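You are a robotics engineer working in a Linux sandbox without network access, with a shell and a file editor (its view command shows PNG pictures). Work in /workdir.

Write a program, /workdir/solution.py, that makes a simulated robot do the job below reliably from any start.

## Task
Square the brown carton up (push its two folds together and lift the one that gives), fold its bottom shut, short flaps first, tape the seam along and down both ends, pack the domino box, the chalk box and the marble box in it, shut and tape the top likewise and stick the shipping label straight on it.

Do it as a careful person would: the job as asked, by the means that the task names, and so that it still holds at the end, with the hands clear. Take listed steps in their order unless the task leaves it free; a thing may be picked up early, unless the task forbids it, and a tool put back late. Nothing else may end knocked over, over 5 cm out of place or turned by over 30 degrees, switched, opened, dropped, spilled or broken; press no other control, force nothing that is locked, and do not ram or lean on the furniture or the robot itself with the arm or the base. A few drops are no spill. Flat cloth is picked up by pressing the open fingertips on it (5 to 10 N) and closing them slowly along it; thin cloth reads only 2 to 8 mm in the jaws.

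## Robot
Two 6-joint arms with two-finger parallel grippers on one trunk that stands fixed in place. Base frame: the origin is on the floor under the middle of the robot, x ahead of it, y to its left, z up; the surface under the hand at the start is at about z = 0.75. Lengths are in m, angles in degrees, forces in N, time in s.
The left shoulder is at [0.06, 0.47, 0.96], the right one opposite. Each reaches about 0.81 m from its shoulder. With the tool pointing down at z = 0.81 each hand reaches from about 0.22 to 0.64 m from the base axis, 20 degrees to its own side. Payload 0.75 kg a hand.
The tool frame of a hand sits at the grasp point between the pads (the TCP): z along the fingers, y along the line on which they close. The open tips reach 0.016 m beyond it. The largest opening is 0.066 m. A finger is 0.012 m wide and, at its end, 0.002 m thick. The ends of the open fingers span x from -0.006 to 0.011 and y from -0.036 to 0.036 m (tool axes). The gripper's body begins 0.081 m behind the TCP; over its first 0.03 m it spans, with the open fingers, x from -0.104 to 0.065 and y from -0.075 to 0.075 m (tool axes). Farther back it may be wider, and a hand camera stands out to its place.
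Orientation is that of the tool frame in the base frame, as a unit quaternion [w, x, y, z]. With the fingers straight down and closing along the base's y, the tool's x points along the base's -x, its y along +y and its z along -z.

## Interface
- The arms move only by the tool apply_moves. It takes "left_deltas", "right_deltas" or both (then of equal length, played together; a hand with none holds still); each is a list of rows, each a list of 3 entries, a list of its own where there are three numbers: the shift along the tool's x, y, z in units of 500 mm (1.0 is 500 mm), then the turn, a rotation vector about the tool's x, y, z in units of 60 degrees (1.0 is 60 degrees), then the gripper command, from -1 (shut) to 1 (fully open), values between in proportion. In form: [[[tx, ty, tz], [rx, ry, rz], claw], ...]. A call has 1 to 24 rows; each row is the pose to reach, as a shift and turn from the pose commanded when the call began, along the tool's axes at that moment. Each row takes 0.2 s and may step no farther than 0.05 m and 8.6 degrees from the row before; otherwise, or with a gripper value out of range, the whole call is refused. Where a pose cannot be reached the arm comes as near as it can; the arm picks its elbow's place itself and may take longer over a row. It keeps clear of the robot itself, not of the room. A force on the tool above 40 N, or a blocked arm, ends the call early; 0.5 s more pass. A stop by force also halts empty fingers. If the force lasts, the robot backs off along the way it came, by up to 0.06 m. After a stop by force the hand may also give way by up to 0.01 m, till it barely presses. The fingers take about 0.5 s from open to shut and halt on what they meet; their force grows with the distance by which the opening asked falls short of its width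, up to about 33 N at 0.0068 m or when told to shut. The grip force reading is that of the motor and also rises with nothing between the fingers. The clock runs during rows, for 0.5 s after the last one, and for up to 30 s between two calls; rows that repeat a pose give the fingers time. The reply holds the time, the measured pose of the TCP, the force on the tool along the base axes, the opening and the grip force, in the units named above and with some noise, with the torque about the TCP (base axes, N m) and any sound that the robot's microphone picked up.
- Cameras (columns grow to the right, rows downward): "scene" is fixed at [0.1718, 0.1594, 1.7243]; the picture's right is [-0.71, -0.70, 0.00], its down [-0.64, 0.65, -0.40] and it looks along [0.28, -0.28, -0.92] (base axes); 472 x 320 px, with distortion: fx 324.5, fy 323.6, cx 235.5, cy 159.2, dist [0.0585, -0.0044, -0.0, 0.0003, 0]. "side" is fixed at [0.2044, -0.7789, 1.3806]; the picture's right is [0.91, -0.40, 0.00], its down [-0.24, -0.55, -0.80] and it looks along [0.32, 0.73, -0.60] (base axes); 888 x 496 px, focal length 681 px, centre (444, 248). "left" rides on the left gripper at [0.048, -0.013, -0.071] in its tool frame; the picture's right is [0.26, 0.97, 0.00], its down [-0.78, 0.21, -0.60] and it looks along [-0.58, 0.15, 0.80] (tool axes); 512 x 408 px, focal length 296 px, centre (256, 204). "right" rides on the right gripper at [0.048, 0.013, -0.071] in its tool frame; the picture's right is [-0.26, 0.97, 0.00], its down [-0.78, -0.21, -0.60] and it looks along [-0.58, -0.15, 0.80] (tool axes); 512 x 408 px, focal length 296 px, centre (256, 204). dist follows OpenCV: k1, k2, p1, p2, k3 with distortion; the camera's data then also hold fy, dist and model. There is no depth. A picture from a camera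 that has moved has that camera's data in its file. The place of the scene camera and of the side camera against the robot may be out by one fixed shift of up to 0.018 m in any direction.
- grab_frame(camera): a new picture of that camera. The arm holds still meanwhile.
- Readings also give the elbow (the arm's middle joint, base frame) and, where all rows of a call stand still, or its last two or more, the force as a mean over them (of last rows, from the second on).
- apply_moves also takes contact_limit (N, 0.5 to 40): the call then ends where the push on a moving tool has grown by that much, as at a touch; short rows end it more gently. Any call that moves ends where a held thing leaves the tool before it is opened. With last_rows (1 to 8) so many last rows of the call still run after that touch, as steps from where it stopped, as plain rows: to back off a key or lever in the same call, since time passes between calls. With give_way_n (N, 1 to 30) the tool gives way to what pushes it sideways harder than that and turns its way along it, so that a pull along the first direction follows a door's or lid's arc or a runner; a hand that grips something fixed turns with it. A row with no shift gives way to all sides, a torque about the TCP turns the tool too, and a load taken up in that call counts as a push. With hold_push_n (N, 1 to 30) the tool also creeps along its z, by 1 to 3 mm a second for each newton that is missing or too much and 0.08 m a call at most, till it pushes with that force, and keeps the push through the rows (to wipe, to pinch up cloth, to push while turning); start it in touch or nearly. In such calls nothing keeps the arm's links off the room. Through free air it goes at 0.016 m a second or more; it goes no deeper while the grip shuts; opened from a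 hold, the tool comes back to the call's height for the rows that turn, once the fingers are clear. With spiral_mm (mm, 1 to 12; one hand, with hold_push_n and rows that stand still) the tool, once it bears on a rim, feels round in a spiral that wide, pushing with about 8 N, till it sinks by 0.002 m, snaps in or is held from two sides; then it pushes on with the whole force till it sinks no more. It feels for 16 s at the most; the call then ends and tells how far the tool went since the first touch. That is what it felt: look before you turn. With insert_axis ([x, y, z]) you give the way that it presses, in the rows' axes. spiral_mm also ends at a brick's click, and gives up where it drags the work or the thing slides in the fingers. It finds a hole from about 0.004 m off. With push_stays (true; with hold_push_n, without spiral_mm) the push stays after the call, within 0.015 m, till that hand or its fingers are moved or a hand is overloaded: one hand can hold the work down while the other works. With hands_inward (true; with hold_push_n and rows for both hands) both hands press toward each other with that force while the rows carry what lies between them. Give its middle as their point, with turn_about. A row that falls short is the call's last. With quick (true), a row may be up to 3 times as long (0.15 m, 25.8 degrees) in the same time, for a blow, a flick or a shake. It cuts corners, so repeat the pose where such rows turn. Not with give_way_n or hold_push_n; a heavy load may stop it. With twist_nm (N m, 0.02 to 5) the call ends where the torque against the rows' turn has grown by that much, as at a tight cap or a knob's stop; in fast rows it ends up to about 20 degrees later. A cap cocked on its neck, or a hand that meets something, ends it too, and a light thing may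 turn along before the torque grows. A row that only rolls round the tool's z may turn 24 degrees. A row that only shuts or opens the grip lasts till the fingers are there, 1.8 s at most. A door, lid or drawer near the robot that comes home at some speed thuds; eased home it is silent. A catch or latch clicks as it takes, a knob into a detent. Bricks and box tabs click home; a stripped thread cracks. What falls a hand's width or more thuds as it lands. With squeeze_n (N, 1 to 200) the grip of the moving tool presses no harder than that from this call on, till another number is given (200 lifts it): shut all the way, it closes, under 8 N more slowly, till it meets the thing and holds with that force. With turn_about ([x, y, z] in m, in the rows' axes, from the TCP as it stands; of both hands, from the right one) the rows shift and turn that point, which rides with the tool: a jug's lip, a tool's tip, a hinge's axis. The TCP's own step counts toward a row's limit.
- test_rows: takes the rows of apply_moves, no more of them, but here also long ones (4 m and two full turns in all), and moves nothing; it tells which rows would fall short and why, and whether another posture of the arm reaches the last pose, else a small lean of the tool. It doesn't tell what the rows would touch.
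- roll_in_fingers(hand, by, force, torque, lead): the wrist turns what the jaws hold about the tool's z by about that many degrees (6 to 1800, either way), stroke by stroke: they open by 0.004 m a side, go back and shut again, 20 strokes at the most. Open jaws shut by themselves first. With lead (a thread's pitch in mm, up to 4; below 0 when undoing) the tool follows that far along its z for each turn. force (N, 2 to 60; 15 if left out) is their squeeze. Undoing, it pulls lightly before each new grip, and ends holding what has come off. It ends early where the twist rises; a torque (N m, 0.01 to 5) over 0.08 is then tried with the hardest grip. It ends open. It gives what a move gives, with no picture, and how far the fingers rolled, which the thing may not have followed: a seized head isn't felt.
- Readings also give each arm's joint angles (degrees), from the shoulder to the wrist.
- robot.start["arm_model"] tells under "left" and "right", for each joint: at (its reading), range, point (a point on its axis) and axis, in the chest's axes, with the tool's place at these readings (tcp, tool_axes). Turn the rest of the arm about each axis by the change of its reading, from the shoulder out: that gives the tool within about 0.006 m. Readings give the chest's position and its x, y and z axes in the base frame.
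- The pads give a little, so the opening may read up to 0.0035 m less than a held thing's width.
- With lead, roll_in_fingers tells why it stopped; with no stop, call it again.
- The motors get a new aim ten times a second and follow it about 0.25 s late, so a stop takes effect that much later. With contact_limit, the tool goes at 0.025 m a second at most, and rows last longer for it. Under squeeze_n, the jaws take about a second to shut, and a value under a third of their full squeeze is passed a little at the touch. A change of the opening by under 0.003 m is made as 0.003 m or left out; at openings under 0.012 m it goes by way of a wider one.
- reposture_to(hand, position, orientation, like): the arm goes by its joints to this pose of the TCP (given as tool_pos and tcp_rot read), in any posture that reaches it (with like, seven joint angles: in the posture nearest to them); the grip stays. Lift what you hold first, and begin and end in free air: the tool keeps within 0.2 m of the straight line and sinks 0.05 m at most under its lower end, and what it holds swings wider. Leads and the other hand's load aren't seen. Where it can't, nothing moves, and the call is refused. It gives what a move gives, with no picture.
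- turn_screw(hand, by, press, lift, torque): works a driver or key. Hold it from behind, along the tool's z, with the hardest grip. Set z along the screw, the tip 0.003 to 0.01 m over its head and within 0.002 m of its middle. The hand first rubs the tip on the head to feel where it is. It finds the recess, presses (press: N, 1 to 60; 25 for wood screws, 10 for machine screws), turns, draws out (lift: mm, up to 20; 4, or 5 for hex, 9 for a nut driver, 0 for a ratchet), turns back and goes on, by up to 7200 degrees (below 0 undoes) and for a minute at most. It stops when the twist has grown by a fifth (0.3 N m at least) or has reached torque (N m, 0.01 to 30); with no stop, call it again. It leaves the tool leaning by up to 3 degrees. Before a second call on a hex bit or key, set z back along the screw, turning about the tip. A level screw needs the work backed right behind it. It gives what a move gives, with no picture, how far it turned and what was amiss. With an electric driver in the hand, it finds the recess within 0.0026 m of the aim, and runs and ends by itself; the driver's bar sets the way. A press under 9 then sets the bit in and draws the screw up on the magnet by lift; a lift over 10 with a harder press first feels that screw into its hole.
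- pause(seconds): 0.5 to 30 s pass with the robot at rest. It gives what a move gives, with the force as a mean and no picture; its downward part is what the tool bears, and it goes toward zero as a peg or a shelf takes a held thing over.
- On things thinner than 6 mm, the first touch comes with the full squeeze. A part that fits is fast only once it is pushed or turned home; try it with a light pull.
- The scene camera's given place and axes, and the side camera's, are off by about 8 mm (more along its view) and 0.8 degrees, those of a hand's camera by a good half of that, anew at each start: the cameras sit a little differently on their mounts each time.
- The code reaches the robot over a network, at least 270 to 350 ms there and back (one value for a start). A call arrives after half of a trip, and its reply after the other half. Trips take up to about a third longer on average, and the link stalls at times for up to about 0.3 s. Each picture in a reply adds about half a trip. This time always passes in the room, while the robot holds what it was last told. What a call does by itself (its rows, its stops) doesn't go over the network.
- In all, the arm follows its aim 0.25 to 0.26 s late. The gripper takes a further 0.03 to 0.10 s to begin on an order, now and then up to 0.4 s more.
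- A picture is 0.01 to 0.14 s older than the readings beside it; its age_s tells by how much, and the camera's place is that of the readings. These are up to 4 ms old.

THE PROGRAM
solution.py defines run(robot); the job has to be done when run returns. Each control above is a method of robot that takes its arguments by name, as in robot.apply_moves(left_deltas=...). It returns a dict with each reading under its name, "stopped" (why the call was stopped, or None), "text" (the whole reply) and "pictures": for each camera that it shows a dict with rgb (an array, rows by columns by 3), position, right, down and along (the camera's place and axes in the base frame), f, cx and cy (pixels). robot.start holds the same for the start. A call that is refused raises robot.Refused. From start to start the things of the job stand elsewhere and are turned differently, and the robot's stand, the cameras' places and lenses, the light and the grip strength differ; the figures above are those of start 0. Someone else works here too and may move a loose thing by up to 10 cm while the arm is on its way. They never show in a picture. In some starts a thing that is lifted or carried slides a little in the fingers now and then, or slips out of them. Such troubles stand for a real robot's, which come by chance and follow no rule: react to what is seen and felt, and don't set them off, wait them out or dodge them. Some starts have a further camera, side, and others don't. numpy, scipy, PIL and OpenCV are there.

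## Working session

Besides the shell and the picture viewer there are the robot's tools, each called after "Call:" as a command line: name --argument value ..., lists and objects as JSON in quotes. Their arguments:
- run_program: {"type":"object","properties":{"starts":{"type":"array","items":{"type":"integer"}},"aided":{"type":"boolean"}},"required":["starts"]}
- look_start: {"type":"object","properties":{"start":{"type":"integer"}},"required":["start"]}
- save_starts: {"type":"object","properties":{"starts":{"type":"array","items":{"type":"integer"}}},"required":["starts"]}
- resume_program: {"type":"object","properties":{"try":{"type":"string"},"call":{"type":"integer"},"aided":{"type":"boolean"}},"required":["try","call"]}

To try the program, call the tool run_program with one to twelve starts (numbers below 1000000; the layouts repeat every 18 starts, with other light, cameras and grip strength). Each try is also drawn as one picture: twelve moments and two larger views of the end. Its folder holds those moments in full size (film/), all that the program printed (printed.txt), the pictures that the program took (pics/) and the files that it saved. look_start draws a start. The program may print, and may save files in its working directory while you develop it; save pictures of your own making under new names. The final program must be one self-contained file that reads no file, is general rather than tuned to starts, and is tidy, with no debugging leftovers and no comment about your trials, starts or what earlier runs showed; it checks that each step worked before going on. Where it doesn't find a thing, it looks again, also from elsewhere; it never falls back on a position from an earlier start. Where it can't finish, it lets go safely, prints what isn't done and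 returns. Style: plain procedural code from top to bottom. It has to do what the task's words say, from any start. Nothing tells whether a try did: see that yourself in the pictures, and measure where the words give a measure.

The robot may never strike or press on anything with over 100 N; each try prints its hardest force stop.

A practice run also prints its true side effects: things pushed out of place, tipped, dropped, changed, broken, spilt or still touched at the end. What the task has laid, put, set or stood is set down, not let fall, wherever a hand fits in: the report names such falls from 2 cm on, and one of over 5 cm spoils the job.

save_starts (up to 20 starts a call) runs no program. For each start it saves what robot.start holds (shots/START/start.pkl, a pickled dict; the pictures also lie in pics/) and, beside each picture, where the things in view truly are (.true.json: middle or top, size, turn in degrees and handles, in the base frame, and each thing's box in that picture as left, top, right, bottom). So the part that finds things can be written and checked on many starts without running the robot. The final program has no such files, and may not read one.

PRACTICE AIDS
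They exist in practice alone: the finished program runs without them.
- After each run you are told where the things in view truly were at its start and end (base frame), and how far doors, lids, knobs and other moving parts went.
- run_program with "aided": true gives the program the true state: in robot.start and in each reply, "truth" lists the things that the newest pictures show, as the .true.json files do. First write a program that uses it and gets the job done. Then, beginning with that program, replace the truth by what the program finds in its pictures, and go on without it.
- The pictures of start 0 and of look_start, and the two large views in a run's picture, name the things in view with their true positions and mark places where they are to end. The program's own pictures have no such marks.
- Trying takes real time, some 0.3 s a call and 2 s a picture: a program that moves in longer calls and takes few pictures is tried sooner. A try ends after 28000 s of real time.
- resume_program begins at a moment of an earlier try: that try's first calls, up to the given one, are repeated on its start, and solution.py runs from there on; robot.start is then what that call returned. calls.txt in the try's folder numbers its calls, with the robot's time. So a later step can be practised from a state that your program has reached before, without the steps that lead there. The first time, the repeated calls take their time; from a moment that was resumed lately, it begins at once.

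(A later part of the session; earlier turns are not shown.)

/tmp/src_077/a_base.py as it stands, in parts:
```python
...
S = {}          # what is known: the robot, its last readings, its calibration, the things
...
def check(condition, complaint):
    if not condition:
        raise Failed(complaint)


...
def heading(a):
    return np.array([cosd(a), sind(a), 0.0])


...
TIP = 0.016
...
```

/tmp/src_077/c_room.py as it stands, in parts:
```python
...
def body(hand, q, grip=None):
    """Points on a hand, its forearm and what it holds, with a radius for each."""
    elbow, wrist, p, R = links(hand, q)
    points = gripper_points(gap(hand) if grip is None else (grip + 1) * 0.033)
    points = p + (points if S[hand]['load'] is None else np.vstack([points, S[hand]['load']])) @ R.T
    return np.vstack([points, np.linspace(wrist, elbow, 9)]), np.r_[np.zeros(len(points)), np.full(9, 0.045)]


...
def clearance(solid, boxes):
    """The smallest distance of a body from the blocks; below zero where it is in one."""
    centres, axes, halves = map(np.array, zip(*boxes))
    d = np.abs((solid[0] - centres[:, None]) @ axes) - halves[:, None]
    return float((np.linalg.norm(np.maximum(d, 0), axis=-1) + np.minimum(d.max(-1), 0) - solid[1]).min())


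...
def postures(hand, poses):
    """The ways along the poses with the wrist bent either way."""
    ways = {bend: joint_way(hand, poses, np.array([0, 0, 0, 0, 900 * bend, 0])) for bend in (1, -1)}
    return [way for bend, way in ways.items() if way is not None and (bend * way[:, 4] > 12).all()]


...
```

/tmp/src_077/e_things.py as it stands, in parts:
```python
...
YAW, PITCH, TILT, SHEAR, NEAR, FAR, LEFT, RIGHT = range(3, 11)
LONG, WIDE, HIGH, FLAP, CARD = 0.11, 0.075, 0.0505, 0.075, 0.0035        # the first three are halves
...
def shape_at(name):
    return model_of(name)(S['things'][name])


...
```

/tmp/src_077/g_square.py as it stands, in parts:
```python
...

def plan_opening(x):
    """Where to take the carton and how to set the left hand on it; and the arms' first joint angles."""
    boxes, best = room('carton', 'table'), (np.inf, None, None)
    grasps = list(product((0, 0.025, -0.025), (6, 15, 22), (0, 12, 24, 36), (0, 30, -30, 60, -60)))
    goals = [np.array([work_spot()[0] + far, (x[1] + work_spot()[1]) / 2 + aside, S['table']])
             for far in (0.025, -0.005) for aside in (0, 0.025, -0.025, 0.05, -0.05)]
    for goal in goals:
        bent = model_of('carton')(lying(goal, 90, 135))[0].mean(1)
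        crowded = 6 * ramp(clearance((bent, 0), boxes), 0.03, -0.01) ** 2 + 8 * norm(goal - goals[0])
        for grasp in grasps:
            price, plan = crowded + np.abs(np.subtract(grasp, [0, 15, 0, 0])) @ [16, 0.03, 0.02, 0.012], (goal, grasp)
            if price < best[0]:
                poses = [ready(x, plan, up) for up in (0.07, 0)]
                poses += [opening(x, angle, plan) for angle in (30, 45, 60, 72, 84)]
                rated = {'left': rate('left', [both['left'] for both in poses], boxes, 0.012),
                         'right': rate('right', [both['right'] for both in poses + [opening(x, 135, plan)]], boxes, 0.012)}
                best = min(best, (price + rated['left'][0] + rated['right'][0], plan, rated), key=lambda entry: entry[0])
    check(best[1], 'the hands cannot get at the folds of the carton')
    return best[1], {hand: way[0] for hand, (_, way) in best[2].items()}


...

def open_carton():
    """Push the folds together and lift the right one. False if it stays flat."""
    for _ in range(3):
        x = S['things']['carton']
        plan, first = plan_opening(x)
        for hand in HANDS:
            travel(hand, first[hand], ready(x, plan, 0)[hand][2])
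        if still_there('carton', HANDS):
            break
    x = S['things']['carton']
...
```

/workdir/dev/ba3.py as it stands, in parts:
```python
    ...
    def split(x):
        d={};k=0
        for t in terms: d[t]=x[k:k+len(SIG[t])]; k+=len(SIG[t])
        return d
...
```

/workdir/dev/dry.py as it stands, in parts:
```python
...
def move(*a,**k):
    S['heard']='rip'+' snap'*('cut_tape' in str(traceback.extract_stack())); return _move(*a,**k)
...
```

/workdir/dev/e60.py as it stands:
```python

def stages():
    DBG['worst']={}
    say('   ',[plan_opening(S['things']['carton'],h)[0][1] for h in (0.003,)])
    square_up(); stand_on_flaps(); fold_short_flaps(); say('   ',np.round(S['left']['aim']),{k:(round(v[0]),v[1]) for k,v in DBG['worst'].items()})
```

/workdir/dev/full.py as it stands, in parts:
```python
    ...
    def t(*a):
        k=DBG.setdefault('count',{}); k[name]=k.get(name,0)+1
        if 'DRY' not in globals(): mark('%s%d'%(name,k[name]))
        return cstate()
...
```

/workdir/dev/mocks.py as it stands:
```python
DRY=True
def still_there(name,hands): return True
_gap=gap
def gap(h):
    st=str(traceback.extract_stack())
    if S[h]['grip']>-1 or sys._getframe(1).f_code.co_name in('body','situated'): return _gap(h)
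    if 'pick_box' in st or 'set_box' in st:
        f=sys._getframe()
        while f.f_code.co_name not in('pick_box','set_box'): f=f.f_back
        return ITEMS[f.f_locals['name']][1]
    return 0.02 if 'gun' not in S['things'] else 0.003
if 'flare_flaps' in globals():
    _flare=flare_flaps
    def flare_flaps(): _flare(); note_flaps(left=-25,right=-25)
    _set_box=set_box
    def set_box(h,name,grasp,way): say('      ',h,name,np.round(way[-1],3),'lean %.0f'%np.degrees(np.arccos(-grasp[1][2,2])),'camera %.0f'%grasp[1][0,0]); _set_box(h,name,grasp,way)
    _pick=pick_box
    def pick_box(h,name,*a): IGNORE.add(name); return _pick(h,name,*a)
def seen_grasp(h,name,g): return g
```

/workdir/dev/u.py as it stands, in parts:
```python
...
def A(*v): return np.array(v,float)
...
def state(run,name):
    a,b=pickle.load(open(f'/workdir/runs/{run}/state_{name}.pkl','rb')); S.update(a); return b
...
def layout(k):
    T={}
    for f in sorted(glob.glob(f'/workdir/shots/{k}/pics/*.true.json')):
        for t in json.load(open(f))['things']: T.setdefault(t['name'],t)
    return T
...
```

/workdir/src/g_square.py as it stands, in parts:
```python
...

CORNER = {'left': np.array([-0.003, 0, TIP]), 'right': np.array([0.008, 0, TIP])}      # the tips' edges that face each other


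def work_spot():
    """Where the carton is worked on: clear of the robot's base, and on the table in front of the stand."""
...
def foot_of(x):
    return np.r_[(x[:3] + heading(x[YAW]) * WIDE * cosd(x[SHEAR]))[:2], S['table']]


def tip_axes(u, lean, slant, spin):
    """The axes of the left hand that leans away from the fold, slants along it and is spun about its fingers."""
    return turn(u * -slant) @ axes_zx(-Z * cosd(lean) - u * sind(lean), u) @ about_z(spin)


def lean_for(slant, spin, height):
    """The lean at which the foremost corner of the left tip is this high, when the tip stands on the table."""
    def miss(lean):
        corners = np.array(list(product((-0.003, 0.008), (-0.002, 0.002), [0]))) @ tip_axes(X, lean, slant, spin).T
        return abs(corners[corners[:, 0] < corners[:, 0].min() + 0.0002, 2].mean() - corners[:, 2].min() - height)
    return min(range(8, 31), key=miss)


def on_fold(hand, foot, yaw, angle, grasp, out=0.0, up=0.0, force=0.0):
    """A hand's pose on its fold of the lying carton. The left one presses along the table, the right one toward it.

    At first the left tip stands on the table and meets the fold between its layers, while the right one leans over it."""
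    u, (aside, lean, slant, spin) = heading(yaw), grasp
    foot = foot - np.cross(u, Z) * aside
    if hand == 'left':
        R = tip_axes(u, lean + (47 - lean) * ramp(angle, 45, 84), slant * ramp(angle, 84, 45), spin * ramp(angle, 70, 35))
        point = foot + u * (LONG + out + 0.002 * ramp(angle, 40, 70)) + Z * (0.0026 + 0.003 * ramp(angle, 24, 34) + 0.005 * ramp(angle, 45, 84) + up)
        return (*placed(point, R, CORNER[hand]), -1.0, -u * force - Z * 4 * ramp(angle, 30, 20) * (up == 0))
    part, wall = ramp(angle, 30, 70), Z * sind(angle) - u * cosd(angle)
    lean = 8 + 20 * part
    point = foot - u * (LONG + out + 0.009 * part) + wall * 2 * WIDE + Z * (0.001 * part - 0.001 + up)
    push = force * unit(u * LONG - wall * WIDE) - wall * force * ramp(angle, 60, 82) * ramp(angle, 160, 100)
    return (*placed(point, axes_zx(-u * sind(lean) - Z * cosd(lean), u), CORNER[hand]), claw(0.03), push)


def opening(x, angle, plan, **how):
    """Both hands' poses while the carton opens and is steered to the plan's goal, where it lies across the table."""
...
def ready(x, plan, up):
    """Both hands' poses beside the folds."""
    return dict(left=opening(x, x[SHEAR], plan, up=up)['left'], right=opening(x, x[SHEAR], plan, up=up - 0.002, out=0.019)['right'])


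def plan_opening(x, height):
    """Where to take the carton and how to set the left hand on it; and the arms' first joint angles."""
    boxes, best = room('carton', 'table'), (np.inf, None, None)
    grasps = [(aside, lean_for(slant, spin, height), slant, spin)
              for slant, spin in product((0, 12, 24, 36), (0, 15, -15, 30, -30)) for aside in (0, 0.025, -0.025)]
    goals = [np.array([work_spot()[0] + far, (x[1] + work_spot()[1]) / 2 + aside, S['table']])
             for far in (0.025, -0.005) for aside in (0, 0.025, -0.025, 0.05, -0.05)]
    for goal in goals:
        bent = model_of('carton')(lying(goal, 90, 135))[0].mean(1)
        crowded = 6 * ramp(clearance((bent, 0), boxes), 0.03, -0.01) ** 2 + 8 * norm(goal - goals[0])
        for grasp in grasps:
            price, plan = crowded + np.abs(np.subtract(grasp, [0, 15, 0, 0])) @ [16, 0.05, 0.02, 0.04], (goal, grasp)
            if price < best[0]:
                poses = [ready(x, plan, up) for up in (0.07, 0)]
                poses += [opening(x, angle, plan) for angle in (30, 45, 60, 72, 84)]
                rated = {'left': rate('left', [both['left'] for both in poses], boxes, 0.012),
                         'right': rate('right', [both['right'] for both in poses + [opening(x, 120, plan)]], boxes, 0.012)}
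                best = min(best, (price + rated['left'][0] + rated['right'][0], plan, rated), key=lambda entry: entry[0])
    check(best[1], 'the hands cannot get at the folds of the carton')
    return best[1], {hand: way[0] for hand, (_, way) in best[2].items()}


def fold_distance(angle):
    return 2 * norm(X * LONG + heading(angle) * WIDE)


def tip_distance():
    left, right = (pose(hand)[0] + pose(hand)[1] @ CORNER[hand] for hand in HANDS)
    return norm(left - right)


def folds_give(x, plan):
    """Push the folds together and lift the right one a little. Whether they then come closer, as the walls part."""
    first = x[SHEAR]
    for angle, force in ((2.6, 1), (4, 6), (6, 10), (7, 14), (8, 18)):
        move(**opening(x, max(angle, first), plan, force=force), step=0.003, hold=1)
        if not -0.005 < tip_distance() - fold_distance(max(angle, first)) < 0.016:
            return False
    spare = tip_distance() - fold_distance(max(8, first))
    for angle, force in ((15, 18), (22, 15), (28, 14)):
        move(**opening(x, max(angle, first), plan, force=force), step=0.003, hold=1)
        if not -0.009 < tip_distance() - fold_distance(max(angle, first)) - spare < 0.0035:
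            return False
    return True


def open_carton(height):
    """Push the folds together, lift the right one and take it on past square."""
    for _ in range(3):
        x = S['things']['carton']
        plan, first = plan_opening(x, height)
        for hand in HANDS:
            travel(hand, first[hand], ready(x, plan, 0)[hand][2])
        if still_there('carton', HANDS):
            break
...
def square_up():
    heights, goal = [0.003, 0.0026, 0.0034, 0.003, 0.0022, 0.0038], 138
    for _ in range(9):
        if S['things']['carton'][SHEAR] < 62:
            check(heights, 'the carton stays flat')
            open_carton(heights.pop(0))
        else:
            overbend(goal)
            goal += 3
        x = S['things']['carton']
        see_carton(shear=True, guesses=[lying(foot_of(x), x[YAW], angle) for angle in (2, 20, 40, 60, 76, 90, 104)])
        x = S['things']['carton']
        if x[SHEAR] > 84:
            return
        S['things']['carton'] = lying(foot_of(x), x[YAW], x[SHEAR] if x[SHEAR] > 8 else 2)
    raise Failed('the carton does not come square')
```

```bash
cd /workdir && python - <<'E'
import re
s=open('src/g_square.py').read()
a=s.index('def lean_for'); b=s.index('def on_fold')
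s=s[:a]+s[b:]
s=s.replace("""CORNER = {'left': np.array([-0.003, 0, TIP]), 'right': np.array([0.008, 0, TIP])}      # the tips' edges that face each other
""","""CORNER = {'left': np.array([-0.003, 0, TIP]), 'right': np.array([0.008, 0, TIP])}      # the tips' edges that face each other
# Lean, slant and spin at which the left tip stands on the table with its foremost corner between the carton's layers.
STANCES = ((16, 0, 0), (17, 12, 0), (18, 24, 0), (20, 36, 0), (24, 24, 30), (25, 36, 30), (25, 12, 45), (30, 24, 45), (28, 36, 45), (30, 12, 60))
""")
s=s.replace("def on_fold(hand, foot, yaw, angle, grasp, out=0.0, up=0.0, force=0.0):","def on_fold(hand, foot, yaw, angle, grasp, out=0.0, up=0.0, force=0.0, rock=0.0):")
s=s.replace("R = tip_axes(u, lean + (47 - lean)","R = tip_axes(u, lean + rock + (47 - lean)")
s=s.replace("def plan_opening(x, height):","def plan_opening(x):")
s=s.replace("""    grasps = [(aside, lean_for(slant, spin, height), slant, spin)
              for slant, spin in product((0, 12, 24, 36), (0, 15, -15, 30, -30)) for aside in (0, 0.025, -0.025)]
""","""    grasps = [(aside, *stance) for stance in STANCES for aside in (0, 0.02, -0.02, 0.04, -0.04)]
""")
s=s.replace("np.abs(np.subtract(grasp, [0, 15, 0, 0])) @ [16, 0.05, 0.02, 0.04]","np.abs(grasp) @ [16, 0, 0.02, 0.02]")
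s=s.replace("""    spare = tip_distance() - fold_distance(max(8, first))
""","""    for rock in (-3, 6, 0):
        move(**opening(x, max(8, first), plan, force=20, rock=rock), step=0.008)
    spare = tip_distance() - fold_distance(max(8, first))
""")
s=s.replace("def open_carton(height):","def open_carton():").replace("plan_opening(x, height)","plan_opening(x)")
s=s.replace("""    heights, goal = [0.003, 0.0026, 0.0034, 0.003, 0.0022, 0.0038], 138
""","""    goal = 138
""").replace("""            check(heights, 'the carton stays flat')
            open_carton(heights.pop(0))
""","""            open_carton()
""")
open('src/g_square.py','w').write(s)
E
sed -i 's/\[plan_opening(S\[.things.\]\[.carton.\],h)\[0\]\[1\] for h in (0.003,)\]/plan_opening(S["things"]["carton"])[0]/' dev/e60.py; cat dev/e60.py; cat dev/dry.py; time python dev/dry.py e60.py $(cat dev/all.txt)
```

```text
def stages():
    DBG['worst']={}
    say('   ',plan_opening(S["things"]["carton"])[0])
    square_up(); stand_on_flaps(); fold_short_flaps(); say('   ',np.round(S['left']['aim']),{k:(round(v[0]),v[1]) for k,v in DBG['worst'].items()})
# dry.py eN.py run:mark [run:mark ...] [-v] : runs stages() of an experiment on a kinematic mock
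import sys,os,traceback,builtins
exec(open('/workdir/dev/u.py').read())
os.makedirs('/tmp/dry',exist_ok=True); os.chdir('/tmp/dry')
exec(open('/workdir/dev/dbg.py').read()); exec(open('/workdir/dev/'+sys.argv[1]).read())
V='-v' in sys.argv; say=builtins.print
def where(): return '>'.join('%s:%d'%(x.name,x.lineno) for x in traceback.extract_stack()[:-2] if x.filename=='<string>' and x.name not in('<module>','follow','move','sweep','shift','swing_joints','stages','travel','move_exactly'))
def play(tracks,**o):
    worst={}; q5=99; lim=99; parts={n:shape_at(n)[1] for n in S['things'] if n!='carton' and n not in IGNORE}; parts['trunk']=TRUNK
    for k in range(max(map(len,tracks.values()))):
        for h,tr in tracks.items(): S[h]['aim'],S[h]['grip'],S[h]['push']=tr[min(k,len(tr)-1)]
        B={h:body(h,S[h]['aim'],S[h]['grip']) for h in HANDS}
        for h in tracks:
            q=S[h]['aim']; q5=min(q5,abs(q[4])); lim=min(lim,(q-LIMITS[:,0]).min(),(LIMITS[:,1]-q).min(),q[2]-20)
            for n,b in parts.items(): worst[h[0]+':'+n]=min(worst.get(h[0]+':'+n,9),clearance(B[h],b))
        worst['arms']=min(worst.get('arms',9),apart(*B.values()))
    DBG['t']=DBG.get('t',0)+max(map(len,tracks.values()))*.2+1
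    bad=' '.join('%s=%.0f'%(k,v*1000) for k,v in worst.items() if v<0.012)+(' q5=%.0f'%q5 if q5<17 and 'travel' not in str(traceback.extract_stack()) else '')+(' lim=%.0f'%lim if lim<6 else '')
    flip=len(tracks)==1 and 'swing_joints' in str(traceback.extract_stack()) and q5<17
    if flip and not V and bad.strip().startswith('q5'): return True
    if 'worst' in DBG:
        for k,v in [(k,v*1000) for k,v in worst.items()]+[('q5',99 if flip else q5),('lim',lim)]:
            if v<DBG['worst'].get(k,(25,))[0]: DBG['worst'][k]=(v,where().split('>')[-1])
    elif bad.strip() or V: say('   ',where(),bad,[np.round(S[h]['aim']).astype(int).tolist() for h in tracks])
    return True
IGNORE=set()
def call(n,**k): return S['read']
_move=move
def move(*a,**k):
    S['heard']='rip'+' snap'*('cut_tape' in str(traceback.extract_stack())); return _move(*a,**k)
def joints(h): return S[h]['aim']
def gap(h): return (S[h]['grip']+1)*.033
def sync(h): pass
def reposture(h,q,c): S[h]["aim"]=q
def picture(h): return None
def see_carton_again(shots): pass
def see_carton(hands=HANDS,*a,**k):
    for hand in hands: look(hand,points_of('carton')[::6],0.4,32,unit([-0.3,-SIDE[hand],0]))
def locate(name,shots): return True
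rep=side=scene=mark=lambda *a,**k:None
if os.path.exists('/workdir/dev/mocks.py'): exec(open('/workdir/dev/mocks.py').read())
for arg in sys.argv[2:]:
    if arg[0]=='-': continue
    r,m=arg.split(':'); S.clear(); state(r,m); patch_view(); DBG['t']=0; t0=time.process_time(); say(r)
    try: stages(); say('    ok, robot time %.0f cpu %.0f'%(DBG['t'],time.process_time()-t0))
    except Failed as e: say('    FAILED',[(x.name,x.lineno) for x in traceback.extract_tb(e.__traceback__)][2:],e)
009_start0
    FAILED [('plan_opening', 78), ('check', 20)] the hands cannot get at the folds of the carton
009_start1
    (array([ 0.42  , -0.1235,  0.7486]), (0, 16, 0, 0))
    [ 82.  33.  61. -43.  66. -19.] {'r:gun': (17, 'open_carton:119'), 'l:chalk box': (17, 'folds_give:99'), 'l:label': (25, 'folds_give:99'), 'lim': (16, 'carry_carton:64'), 'r:trunk': (16, 'carry_carton:60'), 'arms': (14, 'fold_short_flaps:117')}
    ok, robot time 135 cpu 4
060_start2
    (array([ 0.42  , -0.2071,  0.7543]), (0.04, 16, 0, 0))
    [ 82.  32.  60. -43.  67. -20.] {'lim': (9, 'folds_give:99'), 'l:label': (3, 'folds_give:99'), 'l:chalk box': (17, 'folds_give:99'), 'l:domino box': (18, 'open_carton:127'), 'r:trunk': (23, 'carry_carton:60'), 'arms': (14, 'fold_short_flaps:117')}
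    ok, robot time 127 cpu 6
060_start3
    (array([ 0.42  , -0.174 ,  0.7516]), (0, 16, 0, 0))
    [ 82.  32.  61. -43.  67. -20.] {'lim': (14, 'look:24'), 'l:domino box': (9, 'folds_give:99'), 'l:chalk box': (18, 'folds_give:99'), 'r:trunk': (20, 'carry_carton:60'), 'arms': (14, 'fold_short_flaps:117')}
    ok, robot time 123 cpu 4
060_start4
    (array([ 0.42  , -0.2042,  0.7538]), (0.02, 18, 24, 0))
    [ 82.  32.  60. -43.  67. -20.] {'lim': (8, 'folds_give:99'), 'l:domino box': (11, 'folds_give:99'), 'l:chalk box': (0, 'folds_give:99'), 'r:trunk': (22, 'reach_for:145'), 'arms': (14, 'fold_short_flaps:117')}
    ok, robot time 128 cpu 7
060_start5
    (array([ 0.4111, -0.248 ,  0.7524]), (0.02, 24, 24, 30))
    [ 80.  33.  59. -42.  66. -22.] {'lim': (6, 'folds_give:99'), 'l:domino box': (6, 'open_carton:127'), 'q5': (24, 'open_carton:125'), 'r:trunk': (20, 'carry_carton:60'), 'arms': (14, 'fold_short_flaps:117')}
    ok, robot time 128 cpu 7
060_start6
    (array([ 0.42 , -0.146,  0.752]), (0, 16, 0, 0))
    [ 82.  32.  61. -43.  67. -20.] {'lim': (15, 'look:24'), 'r:trunk': (20, 'carry_carton:60'), 'arms': (14, 'fold_short_flaps:117')}
    ok, robot time 134 cpu 3
009_start7
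    (array([ 0.42  , -0.1795,  0.7517]), (0.02, 16, 0, 0))
    [ 82.  32.  61. -43.  67. -20.] {'l:chalk box': (10, 'folds_give:99'), 'lim': (15, 'look:24'), 'l:label': (18, 'folds_give:99'), 'l:domino box': (18, 'open_carton:127'), 'r:trunk': (20, 'carry_carton:60'), 'arms': (14, 'fold_short_flaps:117')}
    ok, robot time 126 cpu 5
060_start8
    (array([ 0.42  , -0.1361,  0.7508]), (0, 17, 12, 0))
    [ 82.  32.  61. -43.  67. -19.] {'lim': (15, 'look:24'), 'l:chalk box': (22, 'folds_give:99'), 'l:label': (21, 'folds_give:99'), 'r:trunk': (19, 'carry_carton:60'), 'arms': (14, 'fold_short_flaps:117')}
    ok, robot time 136 cpu 3
real	0m44.958s
user	0m45.062s
sys	0m0.068s
```

```bash
cd /workdir && cat dev/u.py; ls start0/pics shots | head -40
```

```text
import os,sys
for f in sorted(os.listdir('/workdir/src')):
    if f.endswith('.py') and f[0]!='z': exec(open('/workdir/src/'+f).read())
import pickle,glob
np.set_printoptions(precision=4, suppress=True, linewidth=170)
def A(*v): return np.array(v,float)
def shots_of(run): return [pickle.load(open(f,'rb')) for f in sorted(glob.glob(f'/workdir/runs/{run}/shot_*.pkl'))]
def state(run,name):
    a,b=pickle.load(open(f'/workdir/runs/{run}/state_{name}.pkl','rb')); S.update(a); return b
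def rect(s,O,a,b,na,nb,res):
    i,j=np.meshgrid(np.arange(na),np.arange(nb)); m=project(s,O+i[...,None]*res*a+j[...,None]*res*b).astype(np.float32)
    return cv2.remap(s['rgb'],m[...,0],m[...,1],cv2.INTER_CUBIC)
def save(ims,cols=None,name='a'):
    cols=cols or len(ims); H=max(i.shape[0] for i in ims); W=max(i.shape[1] for i in ims); M=np.zeros(((len(ims)+cols-1)//cols*H,cols*W,3),np.uint8)
    for k,i in enumerate(ims):
        if i.ndim==2: i=np.dstack([i]*3)
        M[k//cols*H:k//cols*H+i.shape[0],k%cols*W:k%cols*W+i.shape[1]]=i
    cv2.imwrite(f'/workdir/v/{name}.png',M[:,:,::-1])
import json
def layout(k):
    T={}
    for f in sorted(glob.glob(f'/workdir/shots/{k}/pics/*.true.json')):
        for t in json.load(open(f))['things']: T.setdefault(t['name'],t)
    return T
def draw(shot,shapes,others=(),scale=1.0,mask=True):
    im=shot['rgb'].copy()
    if mask: im[free_view(shot)==0]//=2
    im=cv2.resize(im,None,fx=scale,fy=scale,interpolation=cv2.INTER_CUBIC)
    for sh,col in zip(shapes,[(255,0,255),(0,255,255),(255,255,0),(0,0,255)]*5):
        for a,b in (project(shot,sh[0][in_sight(shot,sh,others)])+.5)*scale-.5:
            if max(abs(a).max(),abs(b).max())<3000: cv2.line(im,tuple((a*16).astype(int)),tuple(((a+(b-a)*.5)*16).astype(int)),col,1,cv2.LINE_AA,4)
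    return im
def finger_masks(s):
    p,R=s['tool']; f=FINGER+[0,s['gap']/2,0]; return [p+f@R.T,p+(f*[1,-1,1])@R.T]
shots:
0
1
10
11
12
13
14
15
16
17
2
3
4
5
6
7
8
9

start0/pics:
000_left.json
000_left.png
000_right.json
000_right.png
000_scene.json
000_scene.png
000_side.json
000_side.png
```

View /workdir/start0/pics/000_side.png

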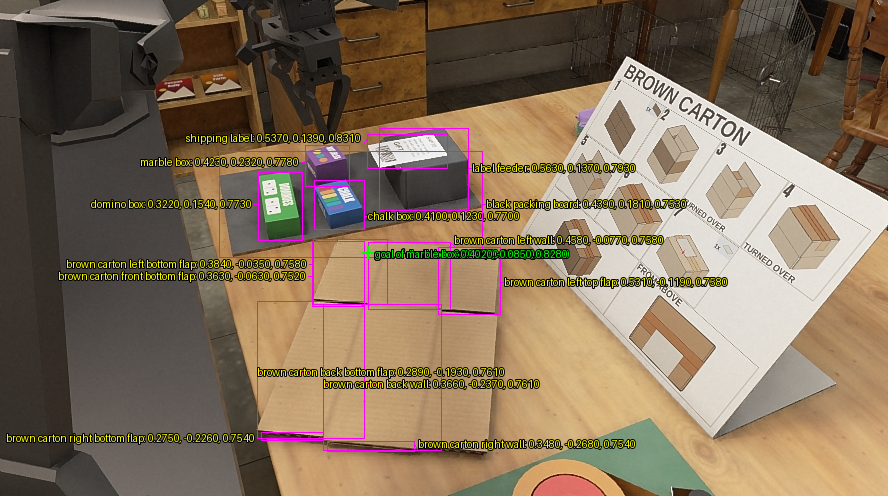

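```bash
cd /workdir && cat > /tmp/q.py <<'E'
exec(open('/workdir/dev/u.py').read())
T=layout(0)
for k,v in T.items(): print(k,{a:b for a,b in v.items() if a not in('name','box')})
state('077_start0','survey1'); print(S['things'],S['table'],S.keys())
E
python /tmp/q.py; cat dev/mocks.py; cat dev/dbg.py
```

```text
brown carton {'centre': [0.44, -0.107, 0.752], 'size': [0.22, 0.101, 0.004], 'yaw': -120.0, 'tilt': 0, 'foot_top_z': [0.75, 0.753]}
domino box {'centre': [0.322, 0.154, 0.773], 'size': [0.14, 0.05, 0.034], 'yaw': -97.0, 'tilt': 0, 'foot_top_z': [0.756, 0.79]}
brown carton inside {'top': [0.402, -0.085, 0.828], 'size': [0.208, 0.138], 'yaw': -120.0}
chalk box {'centre': [0.41, 0.123, 0.77], 'size': [0.09, 0.054, 0.028], 'yaw': -90.0, 'tilt': 0, 'foot_top_z': [0.756, 0.784]}
marble box {'centre': [0.423, 0.232, 0.778], 'size': [0.055, 0.055, 0.045], 'yaw': -86.0, 'tilt': 0, 'foot_top_z': [0.756, 0.801]}
shipping label {'centre': [0.537, 0.139, 0.831], 'size': [0.076, 0.114, 0.0], 'yaw': -94.0, 'tilt': 0, 'foot_top_z': [0.83, 0.832]}
black packing board {'centre': [0.439, 0.181, 0.753], 'size': [0.24, 0.4, 0.006], 'yaw': -94.0, 'tilt': 0, 'foot_top_z': [0.75, 0.756]}
brown carton front bottom flap {'centre': [0.363, -0.063, 0.752], 'handles': [[0.355, -0.017, 0.752]], 'moves': 'turns', 'axis': [0.5, 0.87, 0.0], 'pivot': [0.396, -0.082, 0.752], 'now': 0.0, 'shut_open': [90.0, 0.0]}
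label feeder {'centre': [0.563, 0.137, 0.793], 'size': [0.12, 0.118, 0.075], 'yaw': -94.0, 'tilt': 0, 'foot_top_z': [0.756, 0.831]}
brown carton left bottom flap {'centre': [0.384, -0.035, 0.758], 'handles': [[0.346, -0.041, 0.759]], 'moves': 'turns', 'axis': [-0.5, -0.87, 0.03], 'pivot': [0.417, -0.054, 0.758], 'now': 0.0, 'shut_open': [90.0, 0.0]}
brown carton back bottom flap {'centre': [0.289, -0.193, 0.761], 'handles': [[0.245, -0.21, 0.761]], 'moves': 'turns', 'axis': [-0.5, -0.87, 0.0], 'pivot': [0.322, -0.212, 0.761], 'now': 0.0, 'shut_open': [90.0, 0.0]}
brown carton left wall {'centre': [0.458, -0.077, 0.758], 'moves': 'turns', 'axis': [-0.87, 0.5, 0.0], 'pivot': [0.42, -0.142, 0.759], 'now': 2.0, 'shut_open': [90.0, 0.0]}
brown carton back wall {'centre': [0.366, -0.237, 0.761], 'moves': 'turns', 'axis': [-0.87, 0.5, 0.0], 'pivot': [0.311, -0.333, 0.759], 'now': 178.0, 'shut_open': [90.0, 0.0]}
brown carton right bottom flap {'centre': [0.275, -0.226, 0.754], 'handles': [[0.261, -0.19, 0.754]], 'moves': 'turns', 'axis': [0.5, 0.87, -0.03], 'pivot': [0.308, -0.245, 0.754], 'now': -0.0, 'shut_open': [90.0, 0.0]}
brown carton right wall {'centre': [0.348, -0.268, 0.754], 'moves': 'turns', 'axis': [-0.87, 0.5, 0.0], 'pivot': [0.386, -0.203, 0.753], 'now': 2.0, 'shut_open': [90.0, 0.0]}
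brown carton left top flap {'centre': [0.531, -0.119, 0.758], 'handles': [[0.557, -0.134, 0.758]], 'moves': 'turns', 'axis': [0.5, 0.87, -0.03], 'pivot': [0.498, -0.1, 0.758], 'now': 0.0, 'shut_open': [90.0, 0.0]}
{'domino box': array([ 0.3214,  0.1479,  0.7559, 82.4452]), 'chalk box': array([ 0.4095,  0.1152,  0.7545, 89.3808]), 'marble box': array([0.4233, 0.225 , 0.756 , 3.2571]), 'label': array([ 0.5361,  0.1304,  0.7554, -4.4686]), 'gun': array([  0.439 ,  -0.52  ,   0.7516, 368.947 ]), 'stand': array([ 0.648 , -0.2734,  0.7494,  0.7728]), 'carton': array([ 0.398 , -0.1795,  0.7554, 59.4588,  0.    , 90.    ,  2.    ,  0.    ,  0.    ,  0.    ,  0.    ,  0.    ,  0.    ,  0.    ,  0.    ])} 0.7494241563943388 dict_keys(['read', 'table', 'things', 'heard', 'left', 'right', 'bare'])
DRY=True
def still_there(name,hands): return True
_gap=gap
def gap(h):
    st=str(traceback.extract_stack())
    if S[h]['grip']>-1 or sys._getframe(1).f_code.co_name in('body','situated'): return _gap(h)
    if 'pick_box' in st or 'set_box' in st:
        f=sys._getframe()
        while f.f_code.co_name not in('pick_box','set_box'): f=f.f_back
        return ITEMS[f.f_locals['name']][1]
    return 0.02 if 'gun' not in S['things'] else 0.003
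if 'flare_flaps' in globals():
    _flare=flare_flaps
    def flare_flaps(): _flare(); note_flaps(left=-25,right=-25)
    _set_box=set_box
    def set_box(h,name,grasp,way): say('      ',h,name,np.round(way[-1],3),'lean %.0f'%np.degrees(np.arccos(-grasp[1][2,2])),'camera %.0f'%grasp[1][0,0]); _set_box(h,name,grasp,way)
    _pick=pick_box
    def pick_box(h,name,*a): IGNORE.add(name); return _pick(h,name,*a)
def seen_grasp(h,name,g): return g


# ---- dev only
import pickle, os, time, traceback
np.set_printoptions(precision=4, suppress=True, linewidth=170)
DBG={'n':0,'T':{},'now':{},'quiet':False}
START=int(os.getcwd().split('start')[-1]) if 'start' in os.getcwd() else -1
def A(*v): return np.array(v,float)
_call=call; _picture=picture
def call(name,**kw):
    r=_call(name,**kw); DBG['n']+=1
    if r.get('truth'):
        DBG['now']={t['name']:t for t in r['truth']}; DBG['T'].update(DBG['now'])
    if 'time' in r:
        extra=[l for l in r['text'].split('\n') if not l.startswith(('time','left_','right_','chest','left joints','right joints','stops so far'))]
        if extra and not DBG['quiet']: print('   >>',DBG['n'],[e[:150] for e in extra])
        with open('trace.txt','a') as f:
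            where='>'.join(x.name for x in traceback.extract_stack()[:-1] if x.filename.endswith('solution.py') and x.name not in('run','stages','move','swing_joints','play','follow','<module>','call'))
            if extra: f.write('      >> %s %s\n'%([e[:200] for e in extra],[np.round(joints(h)).astype(int).tolist() for h in HANDS]))
            f.write('%d t=%.0f %s %s | %s\n'%(DBG['n'],r['time'],where,' '.join('%s %s e%s F%s g%.1f'%(h[0].upper(),np.round(pose(h)[0]*1000).astype(int),np.round((pose(h)[0]-aim(h)[0])*1000).astype(int),np.round(r[h+'_wrist_force']).astype(int),gap(h)*1000) for h in HANDS if h+'_deltas' in kw),ctext()+gtext()))
    return r
def picture(hand):
    s=_picture(hand); s['n']=DBG['n']; pickle.dump(dict(s,truth=DBG.get('now'),things=dict(S['things'])),open('shot_%03d.pkl'%DBG['n'],'wb')); return s
def mark(name):
    open('marks.txt','a').write('%s %d t %.0f cpu %.0f\n'%(name,DBG['n'],S['read']['time'],time.process_time())); pickle.dump(({k:v for k,v in S.items() if k!='robot'},DBG),open(f'state_{name}.pkl','wb'))
def resume(robot,run,name):
    a,b=pickle.load(open(f'/workdir/runs/{run}/state_{name}.pkl','rb')); S.update(heard=''); S.update(a); DBG.update(b); S['robot']=robot; patch_view()
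def ctruth(T=None):
    """front wall centre, axes (u,v,w), theta, flaps from whatever truth parts are listed"""
    T=T or DBG['now']; P={n[13:]:t for n,t in T.items() if n.startswith('brown carton ') and 'pivot' in t}
    w=[P[n]['now'] for n in('left wall','right wall') if n in P]+[180-P[n]['now'] for n in('back wall',) if n in P]
    t=w[0] if w else DBG.get('theta',90); DBG['theta']=t
    e=A(-cosd(t),0,sind(t)); n=A(sind(t),0,cosd(t)); a=A(.11,0,.0015); b=A(-.11,0,.0015); U,V=X,Y
    M={'left wall':(a+.15*e,-V),'right wall':(b,-V),'back wall':(b+.15*e,-V)}
    for end,s in(('bottom',-1),('top',1)):
        M[f'front {end} flap']=(s*.0505*V,-s*U); M[f'back {end} flap']=(b+.15*e+A(.11,0,.00175)+s*.0505*V,s*U)
        M[f'left {end} flap']=(a+.075*e+n*.00175+s*.047*V,-s*e); M[f'right {end} flap']=(b+.075*e-n*.00175+s*.047*V,s*e)
    ks=[k for k in P if k in M]
    if len(ks)<2: return None
    F=A(1,-1,1); m=np.array([M[k][0]*F for k in ks]); d=np.array([P[k]['pivot'] for k in ks])
    H=(d-d.mean(0)).T@(m-m.mean(0))+0.01*sum(np.outer(P[k]['axis'],M[k][1]*F) for k in ks)
    Uu,_,Vt=np.linalg.svd(H); R=Uu@np.diag([1,1,np.linalg.det(Uu@Vt)])@Vt
    return d.mean(0)-R@m.mean(0),R*F,t,{''.join(x[0] if x not in('back','bottom') else x[:2] for x in k.split()[:2]):P[k]['now'] for k in ks if 'flap' in k}
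def ctext(T=None):
    c=ctruth(T)
    if c is None: return ''
    O,R,t,f=c; mid=O+R@A(-.075*cosd(t),0,.075*sind(t)+.0015)
    return 'C%s y%.1f up%s th%.0f %s'%(np.round(mid*1000).astype(int),wrap(yaw_of(R[:,0] if abs(R[2,0])<.7 else R[:,2]),180),np.round(np.degrees(np.arcsin(R[2]))).astype(int),t,' '.join('%s=%.0f'%kv for kv in sorted(f.items()) if abs(kv[1])>2))
def side():
    if "side" in DBG.get("cams",()): call("grab_frame",camera="side")
def scene(): call('grab_frame',camera='scene')
def gtruth():
    g=DBG['now'].get('red tape gun')
    if not g: return None
    p,R=pose('right'); d=unit(np.array(g['centre'])-g['handles'][0]); z=unit(R[:,2]-d*(d@R[:,2])); a=turn(z*10.3)@d; b=np.cross(-z,a)
    return np.array(g['centre'])+a*.037+b*.009+z*.029,np.column_stack([a,b,-z])
def gtext():
    g=gtruth()
    if 'gun' in S['things'] or g is None or 'carton' not in S['things']: return ''
    p,R=pose('right'); r=g[0]+g[1]@ROLLER; m,t,w=seam(); c=ctruth()
    if c: m=c[0]+c[1]@A(-.075*cosd(c[2]),0,.075*sind(c[2])+.0015)
    return ' G piv%.0f inp%.0f tool%s carton%s'%(np.degrees(np.arcsin(g[1][:,0]@R[:,2])),np.degrees(np.arcsin(g[1][:,0]@R[:,1])),np.round(R.T@(r-p)*1000).astype(int),np.round(A(t,w,Z)@(r-m)*1000).astype(int))
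def rep(tag):
    print(tag,DBG['n'],np.round(S['things']['carton'][:3]*1000),np.round(S['things']['carton'][3:11]),ctext()); mark(tag)
def rep(tag):
    print(tag,DBG['n'],np.round(S['things']['carton'][:3]*1000),np.round(S['things']['carton'][3:11]),ctext()); mark(tag)
def guarded(f):
    try: f()
    except Failed as e: print('FAILED',e,[(x.name,x.lineno) for x in traceback.extract_tb(e.__traceback__)][1:]); mark('failed')

def patch_view():
    for h in HANDS:
        if 'view' not in S[h]:
            s=situated(dict(rgb=np.zeros((408,512,3),np.uint8),f=296.0,c=A(255.5,203.5),hand=h,q=PARKED[h],other=PARKED[h],gap=.066))
            S[h]['view']=dict(f=s['f'],c=s['c'],free=free_view(dict(s,masks=s['masks'][:2])))
```

```bash
cd /workdir && cat > /tmp/q.py <<'E'
exec(open('/workdir/dev/u.py').read())
for k in range(18):
    T=layout(k); print(k,' '.join('%s(%.3f,%.3f,%d)'%(n[:9],*t['centre'][:2],t['yaw']) for n,t in T.items() if 'yaw' in t and 'centre' in t and ('carton' not in n or n=='brown carton')))
T=layout(1); print([(n,t) for n,t in T.items() if 'gun' in n or 'stand' in n or 'green' in n or 'sheet' in n])
state('077_start1','survey1'); print(S['things'])
E
python /tmp/q.py; ls shots/1/pics
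```

```text
0 brown car(0.440,-0.107,-120) domino bo(0.322,0.154,-97) chalk box(0.410,0.123,-90) marble bo(0.423,0.232,-86) shipping (0.537,0.139,-94) black pac(0.439,0.181,-94) label fee(0.563,0.137,-94)
1 domino bo(0.273,0.247,-98) chalk box(0.361,0.214,-91) marble bo(0.375,0.323,-87) shipping (0.487,0.228,-95) black pac(0.391,0.272,-95)
2 brown car(0.440,-0.130,-105) domino bo(0.317,0.127,-94) chalk box(0.407,0.101,-87) marble bo(0.414,0.210,-83) shipping (0.532,0.123,-91) black pac(0.433,0.160,-91) label fee(0.558,0.123,-91)
3 domino bo(0.393,0.176,-86) chalk box(0.485,0.162,-79) marble bo(0.477,0.272,-75) shipping (0.606,0.201,-83) black pac(0.503,0.224,-83) label fee(0.632,0.204,-83)
4 brown car(0.460,-0.139,-122) domino bo(0.402,0.130,-86) chalk box(0.494,0.117,-79) marble bo(0.486,0.226,-75) shipping (0.615,0.157,-83) black pac(0.512,0.179,-83) label fee(0.641,0.160,-83)
5 brown car(0.494,-0.171,-60) domino bo(0.432,0.070,-87) chalk box(0.524,0.055,-80) marble bo(0.517,0.164,-76) shipping (0.645,0.093,-84) black pac(0.542,0.117,-84)
6 brown car(0.438,-0.065,-86) domino bo(0.583,0.370,103) chalk box(0.489,0.370,110) marble bo(0.514,0.262,114) shipping (0.375,0.312,106) label fee(0.350,0.305,106) black pac(0.481,0.305,106)
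7 brown car(0.470,-0.075,-90) domino bo(0.349,0.155,-93) chalk box(0.439,0.130,-86) marble bo(0.444,0.240,-82) shipping (0.564,0.155,-90) black pac(0.464,0.190,-90) label fee(0.590,0.155,-90)
8 domino bo(0.370,0.245,-92) chalk box(0.460,0.221,-85) marble bo(0.464,0.331,-81) shipping (0.585,0.247,-89) black pac(0.485,0.281,-89)
9 brown car(0.416,-0.110,-106) domino bo(0.249,0.155,-93) chalk box(0.339,0.130,-86) marble bo(0.344,0.240,-82) shipping (0.464,0.155,-90) black pac(0.364,0.190,-90) label fee(0.490,0.155,-90)
10 brown car(0.449,-0.080,-108) domino bo(0.368,0.176,-87) chalk box(0.460,0.160,-80) marble bo(0.454,0.270,-76) shipping (0.582,0.197,-84) black pac(0.479,0.222,-84) label fee(0.607,0.200,-84)
11 brown car(0.412,-0.141,-81) domino bo(0.375,0.087,-93) chalk box(0.465,0.061,-86) marble bo(0.471,0.171,-82) shipping (0.590,0.086,-90) black pac(0.490,0.121,-90) label fee(0.616,0.086,-90)
12 brown car(0.424,-0.092,-88) domino bo(0.375,0.133,-85) chalk box(0.468,0.121,-78) marble bo(0.457,0.231,-74) shipping (0.588,0.164,-82) black pac(0.484,0.184,-82)
13 brown car(0.401,-0.146,-75) domino bo(0.317,0.080,-92) chalk box(0.407,0.057,-85) marble bo(0.409,0.168,-81) shipping (0.532,0.086,-89) black pac(0.431,0.118,-89) label fee(0.558,0.086,-89)
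14 brown car(0.360,-0.139,-84) domino bo(0.324,0.128,-87) chalk box(0.416,0.112,-80) marble bo(0.410,0.222,-76) shipping (0.538,0.149,-84)
15 brown car(0.407,-0.023,-105) domino bo(0.300,0.219,-93) chalk box(0.390,0.194,-86) marble bo(0.395,0.304,-82) shipping (0.515,0.219,-90) black pac(0.415,0.254,-90)
16 brown car(0.348,-0.093,-94) domino bo(0.339,0.163,-93) chalk box(0.429,0.138,-86) marble bo(0.434,0.248,-82) shipping (0.554,0.164,-90) black pac(0.454,0.198,-90) label fee(0.580,0.164,-90)
17 brown car(0.336,-0.197,-83) domino bo(0.254,0.068,-89) chalk box(0.345,0.048,-82) marble bo(0.343,0.159,-78) shipping (0.468,0.081,-86) black pac(0.366,0.110,-86) label fee(0.494,0.083,-86)
[]
{'domino box': array([ 0.2764,  0.244 ,  0.7553, 81.4067]), 'chalk box': array([ 0.3631,  0.2103,  0.7549, 88.7715]), 'marble box': array([0.3787, 0.3187, 0.7552, 3.2667]), 'label': array([  0.4895,   0.2232,   0.7548, 354.724 ]), 'gun': array([ 0.3905, -0.3796,  0.7536,  9.681 ]), 'stand': array([ 0.5884, -0.1638,  0.7489, -0.4024]), 'carton': array([ 0.3642, -0.0884,  0.7549, 89.9301,  0.    , 90.    ,  2.    ,  0.    ,  0.    ,  0.    ,  0.    ,  0.    ,  0.    ,  0.    ,  0.    ])}
000_left.json
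000_left.png
000_left.true.json
000_right.json
000_right.png
000_right.true.json
000_scene.json
000_scene.png
000_scene.true.json
000_side.json
000_side.png
000_side.true.json
```

```bash
cd /workdir && cat > /tmp/q.py <<'E'
exec(open('/workdir/dev/u.py').read())
for st in sys.argv[1:]:
  S.clear(); state(*st.split(':')); x=S['things']['carton']; print(st,x[:4],foot_of(x)+heading(x[YAW])*LONG)
  for stance in STANCES+((8,36,-30),(15,0,180),(15,24,180),(17,36,180),(24,36,150),(24,36,-150),(22,48,0),(24,48,30),(24,48,45),(24,48,15)):
    o=[]
    for aside in (-.04,-.02,0,.02,.04):
        plan=(A(.42,-.17,S['table']),(aside,*stance)); t=ready(x,plan,0)['left']
        w=postures('left',[t])
        if not w: o.append('   -     '); continue
        c={n:clearance(body('left',w[0][0],-1),shape_at(n)[1]) for n in S['things'] if n!='carton'}; n=min(c,key=c.get)
        o.append('%3.0f%s e%3.0f'%(c[n]*1000,n[0],max(map(ease,w))))
    print(stance,' | '.join(o))
E
python /tmp/q.py 009_start0:survey
```

```text
009_start0:survey [ 0.3978 -0.1815  0.7567 59.1523] [ 0.4926 -0.0227  0.7507]
(16, 0, 0)    -      |    -      |    -      |    -      |    -     
(17, 12, 0)    -      |    -      |    -      |  -0l e  9 |  -2l e 14
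(18, 24, 0)    -      |  -7l e  7 |  -5l e 12 |  -5l e 17 |  -3l e 19
(20, 36, 0) -13l e  9 | -10l e 11 |  -9c e  7 |  -9c e  4 |  -9c e  2
(24, 24, 30)    -      |  -9l e  6 | -12l e 12 | -14l e 16 |  -4l e 19
(25, 36, 30)  -6l e  8 | -15l e 12 | -17l e 11 | -13c e  9 | -13c e  7
(25, 12, 45)    -      |    -      |    -      |  -5l e  8 | -12l e 13
(30, 24, 45)    -      | -12l e  5 | -10l e 10 | -13l e 14 | -13l e 18
(28, 36, 45) -16l e  7 |  -6l e 11 | -11l e 14 | -16l e 12 | -10c e 10
(30, 12, 60)    -      |    -      |    -      |  -2l e  7 |  -6l e 12
(8, 36, -30)   1l e  9 |  -0l e 11 |   4l e  7 |  -5c e  4 |  -5c e  1
(15, 0, 180)    -      |    -      |    -      |    -      |    -     
(15, 24, 180)    -      | -18l e  7 | -11l e 12 |  -4l e 17 |   2l e 19
(17, 36, 180) -30l e  9 | -24l e 10 | -14l e  6 |  -6c e  2 |    -     
(24, 36, 150) -35l e  8 | -22l e 13 |  -4l e 10 |  -0l e  7 |  -8c e  5
(24, 36, -150) -15l e  9 | -16l e 13 | -16l e  9 | -16l e  7 | -12c e  5
(22, 48, 0) -12l e  1 | -15l e  0 | -11c e  1 | -11c e  2 | -11c e  4
(24, 48, 30) -11l e  4 | -20l e  3 | -13l e  3 | -11c e  4 | -11c e  6
(24, 48, 45)  -6l e  4 |  -9l e  3 | -11l e  3 |  -6c e  4 | -11c e  6
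(24, 48, 15) -17l e  4 | -16l e  3 |  -9l e  3 |  -8c e  4 | -11c e  6
```

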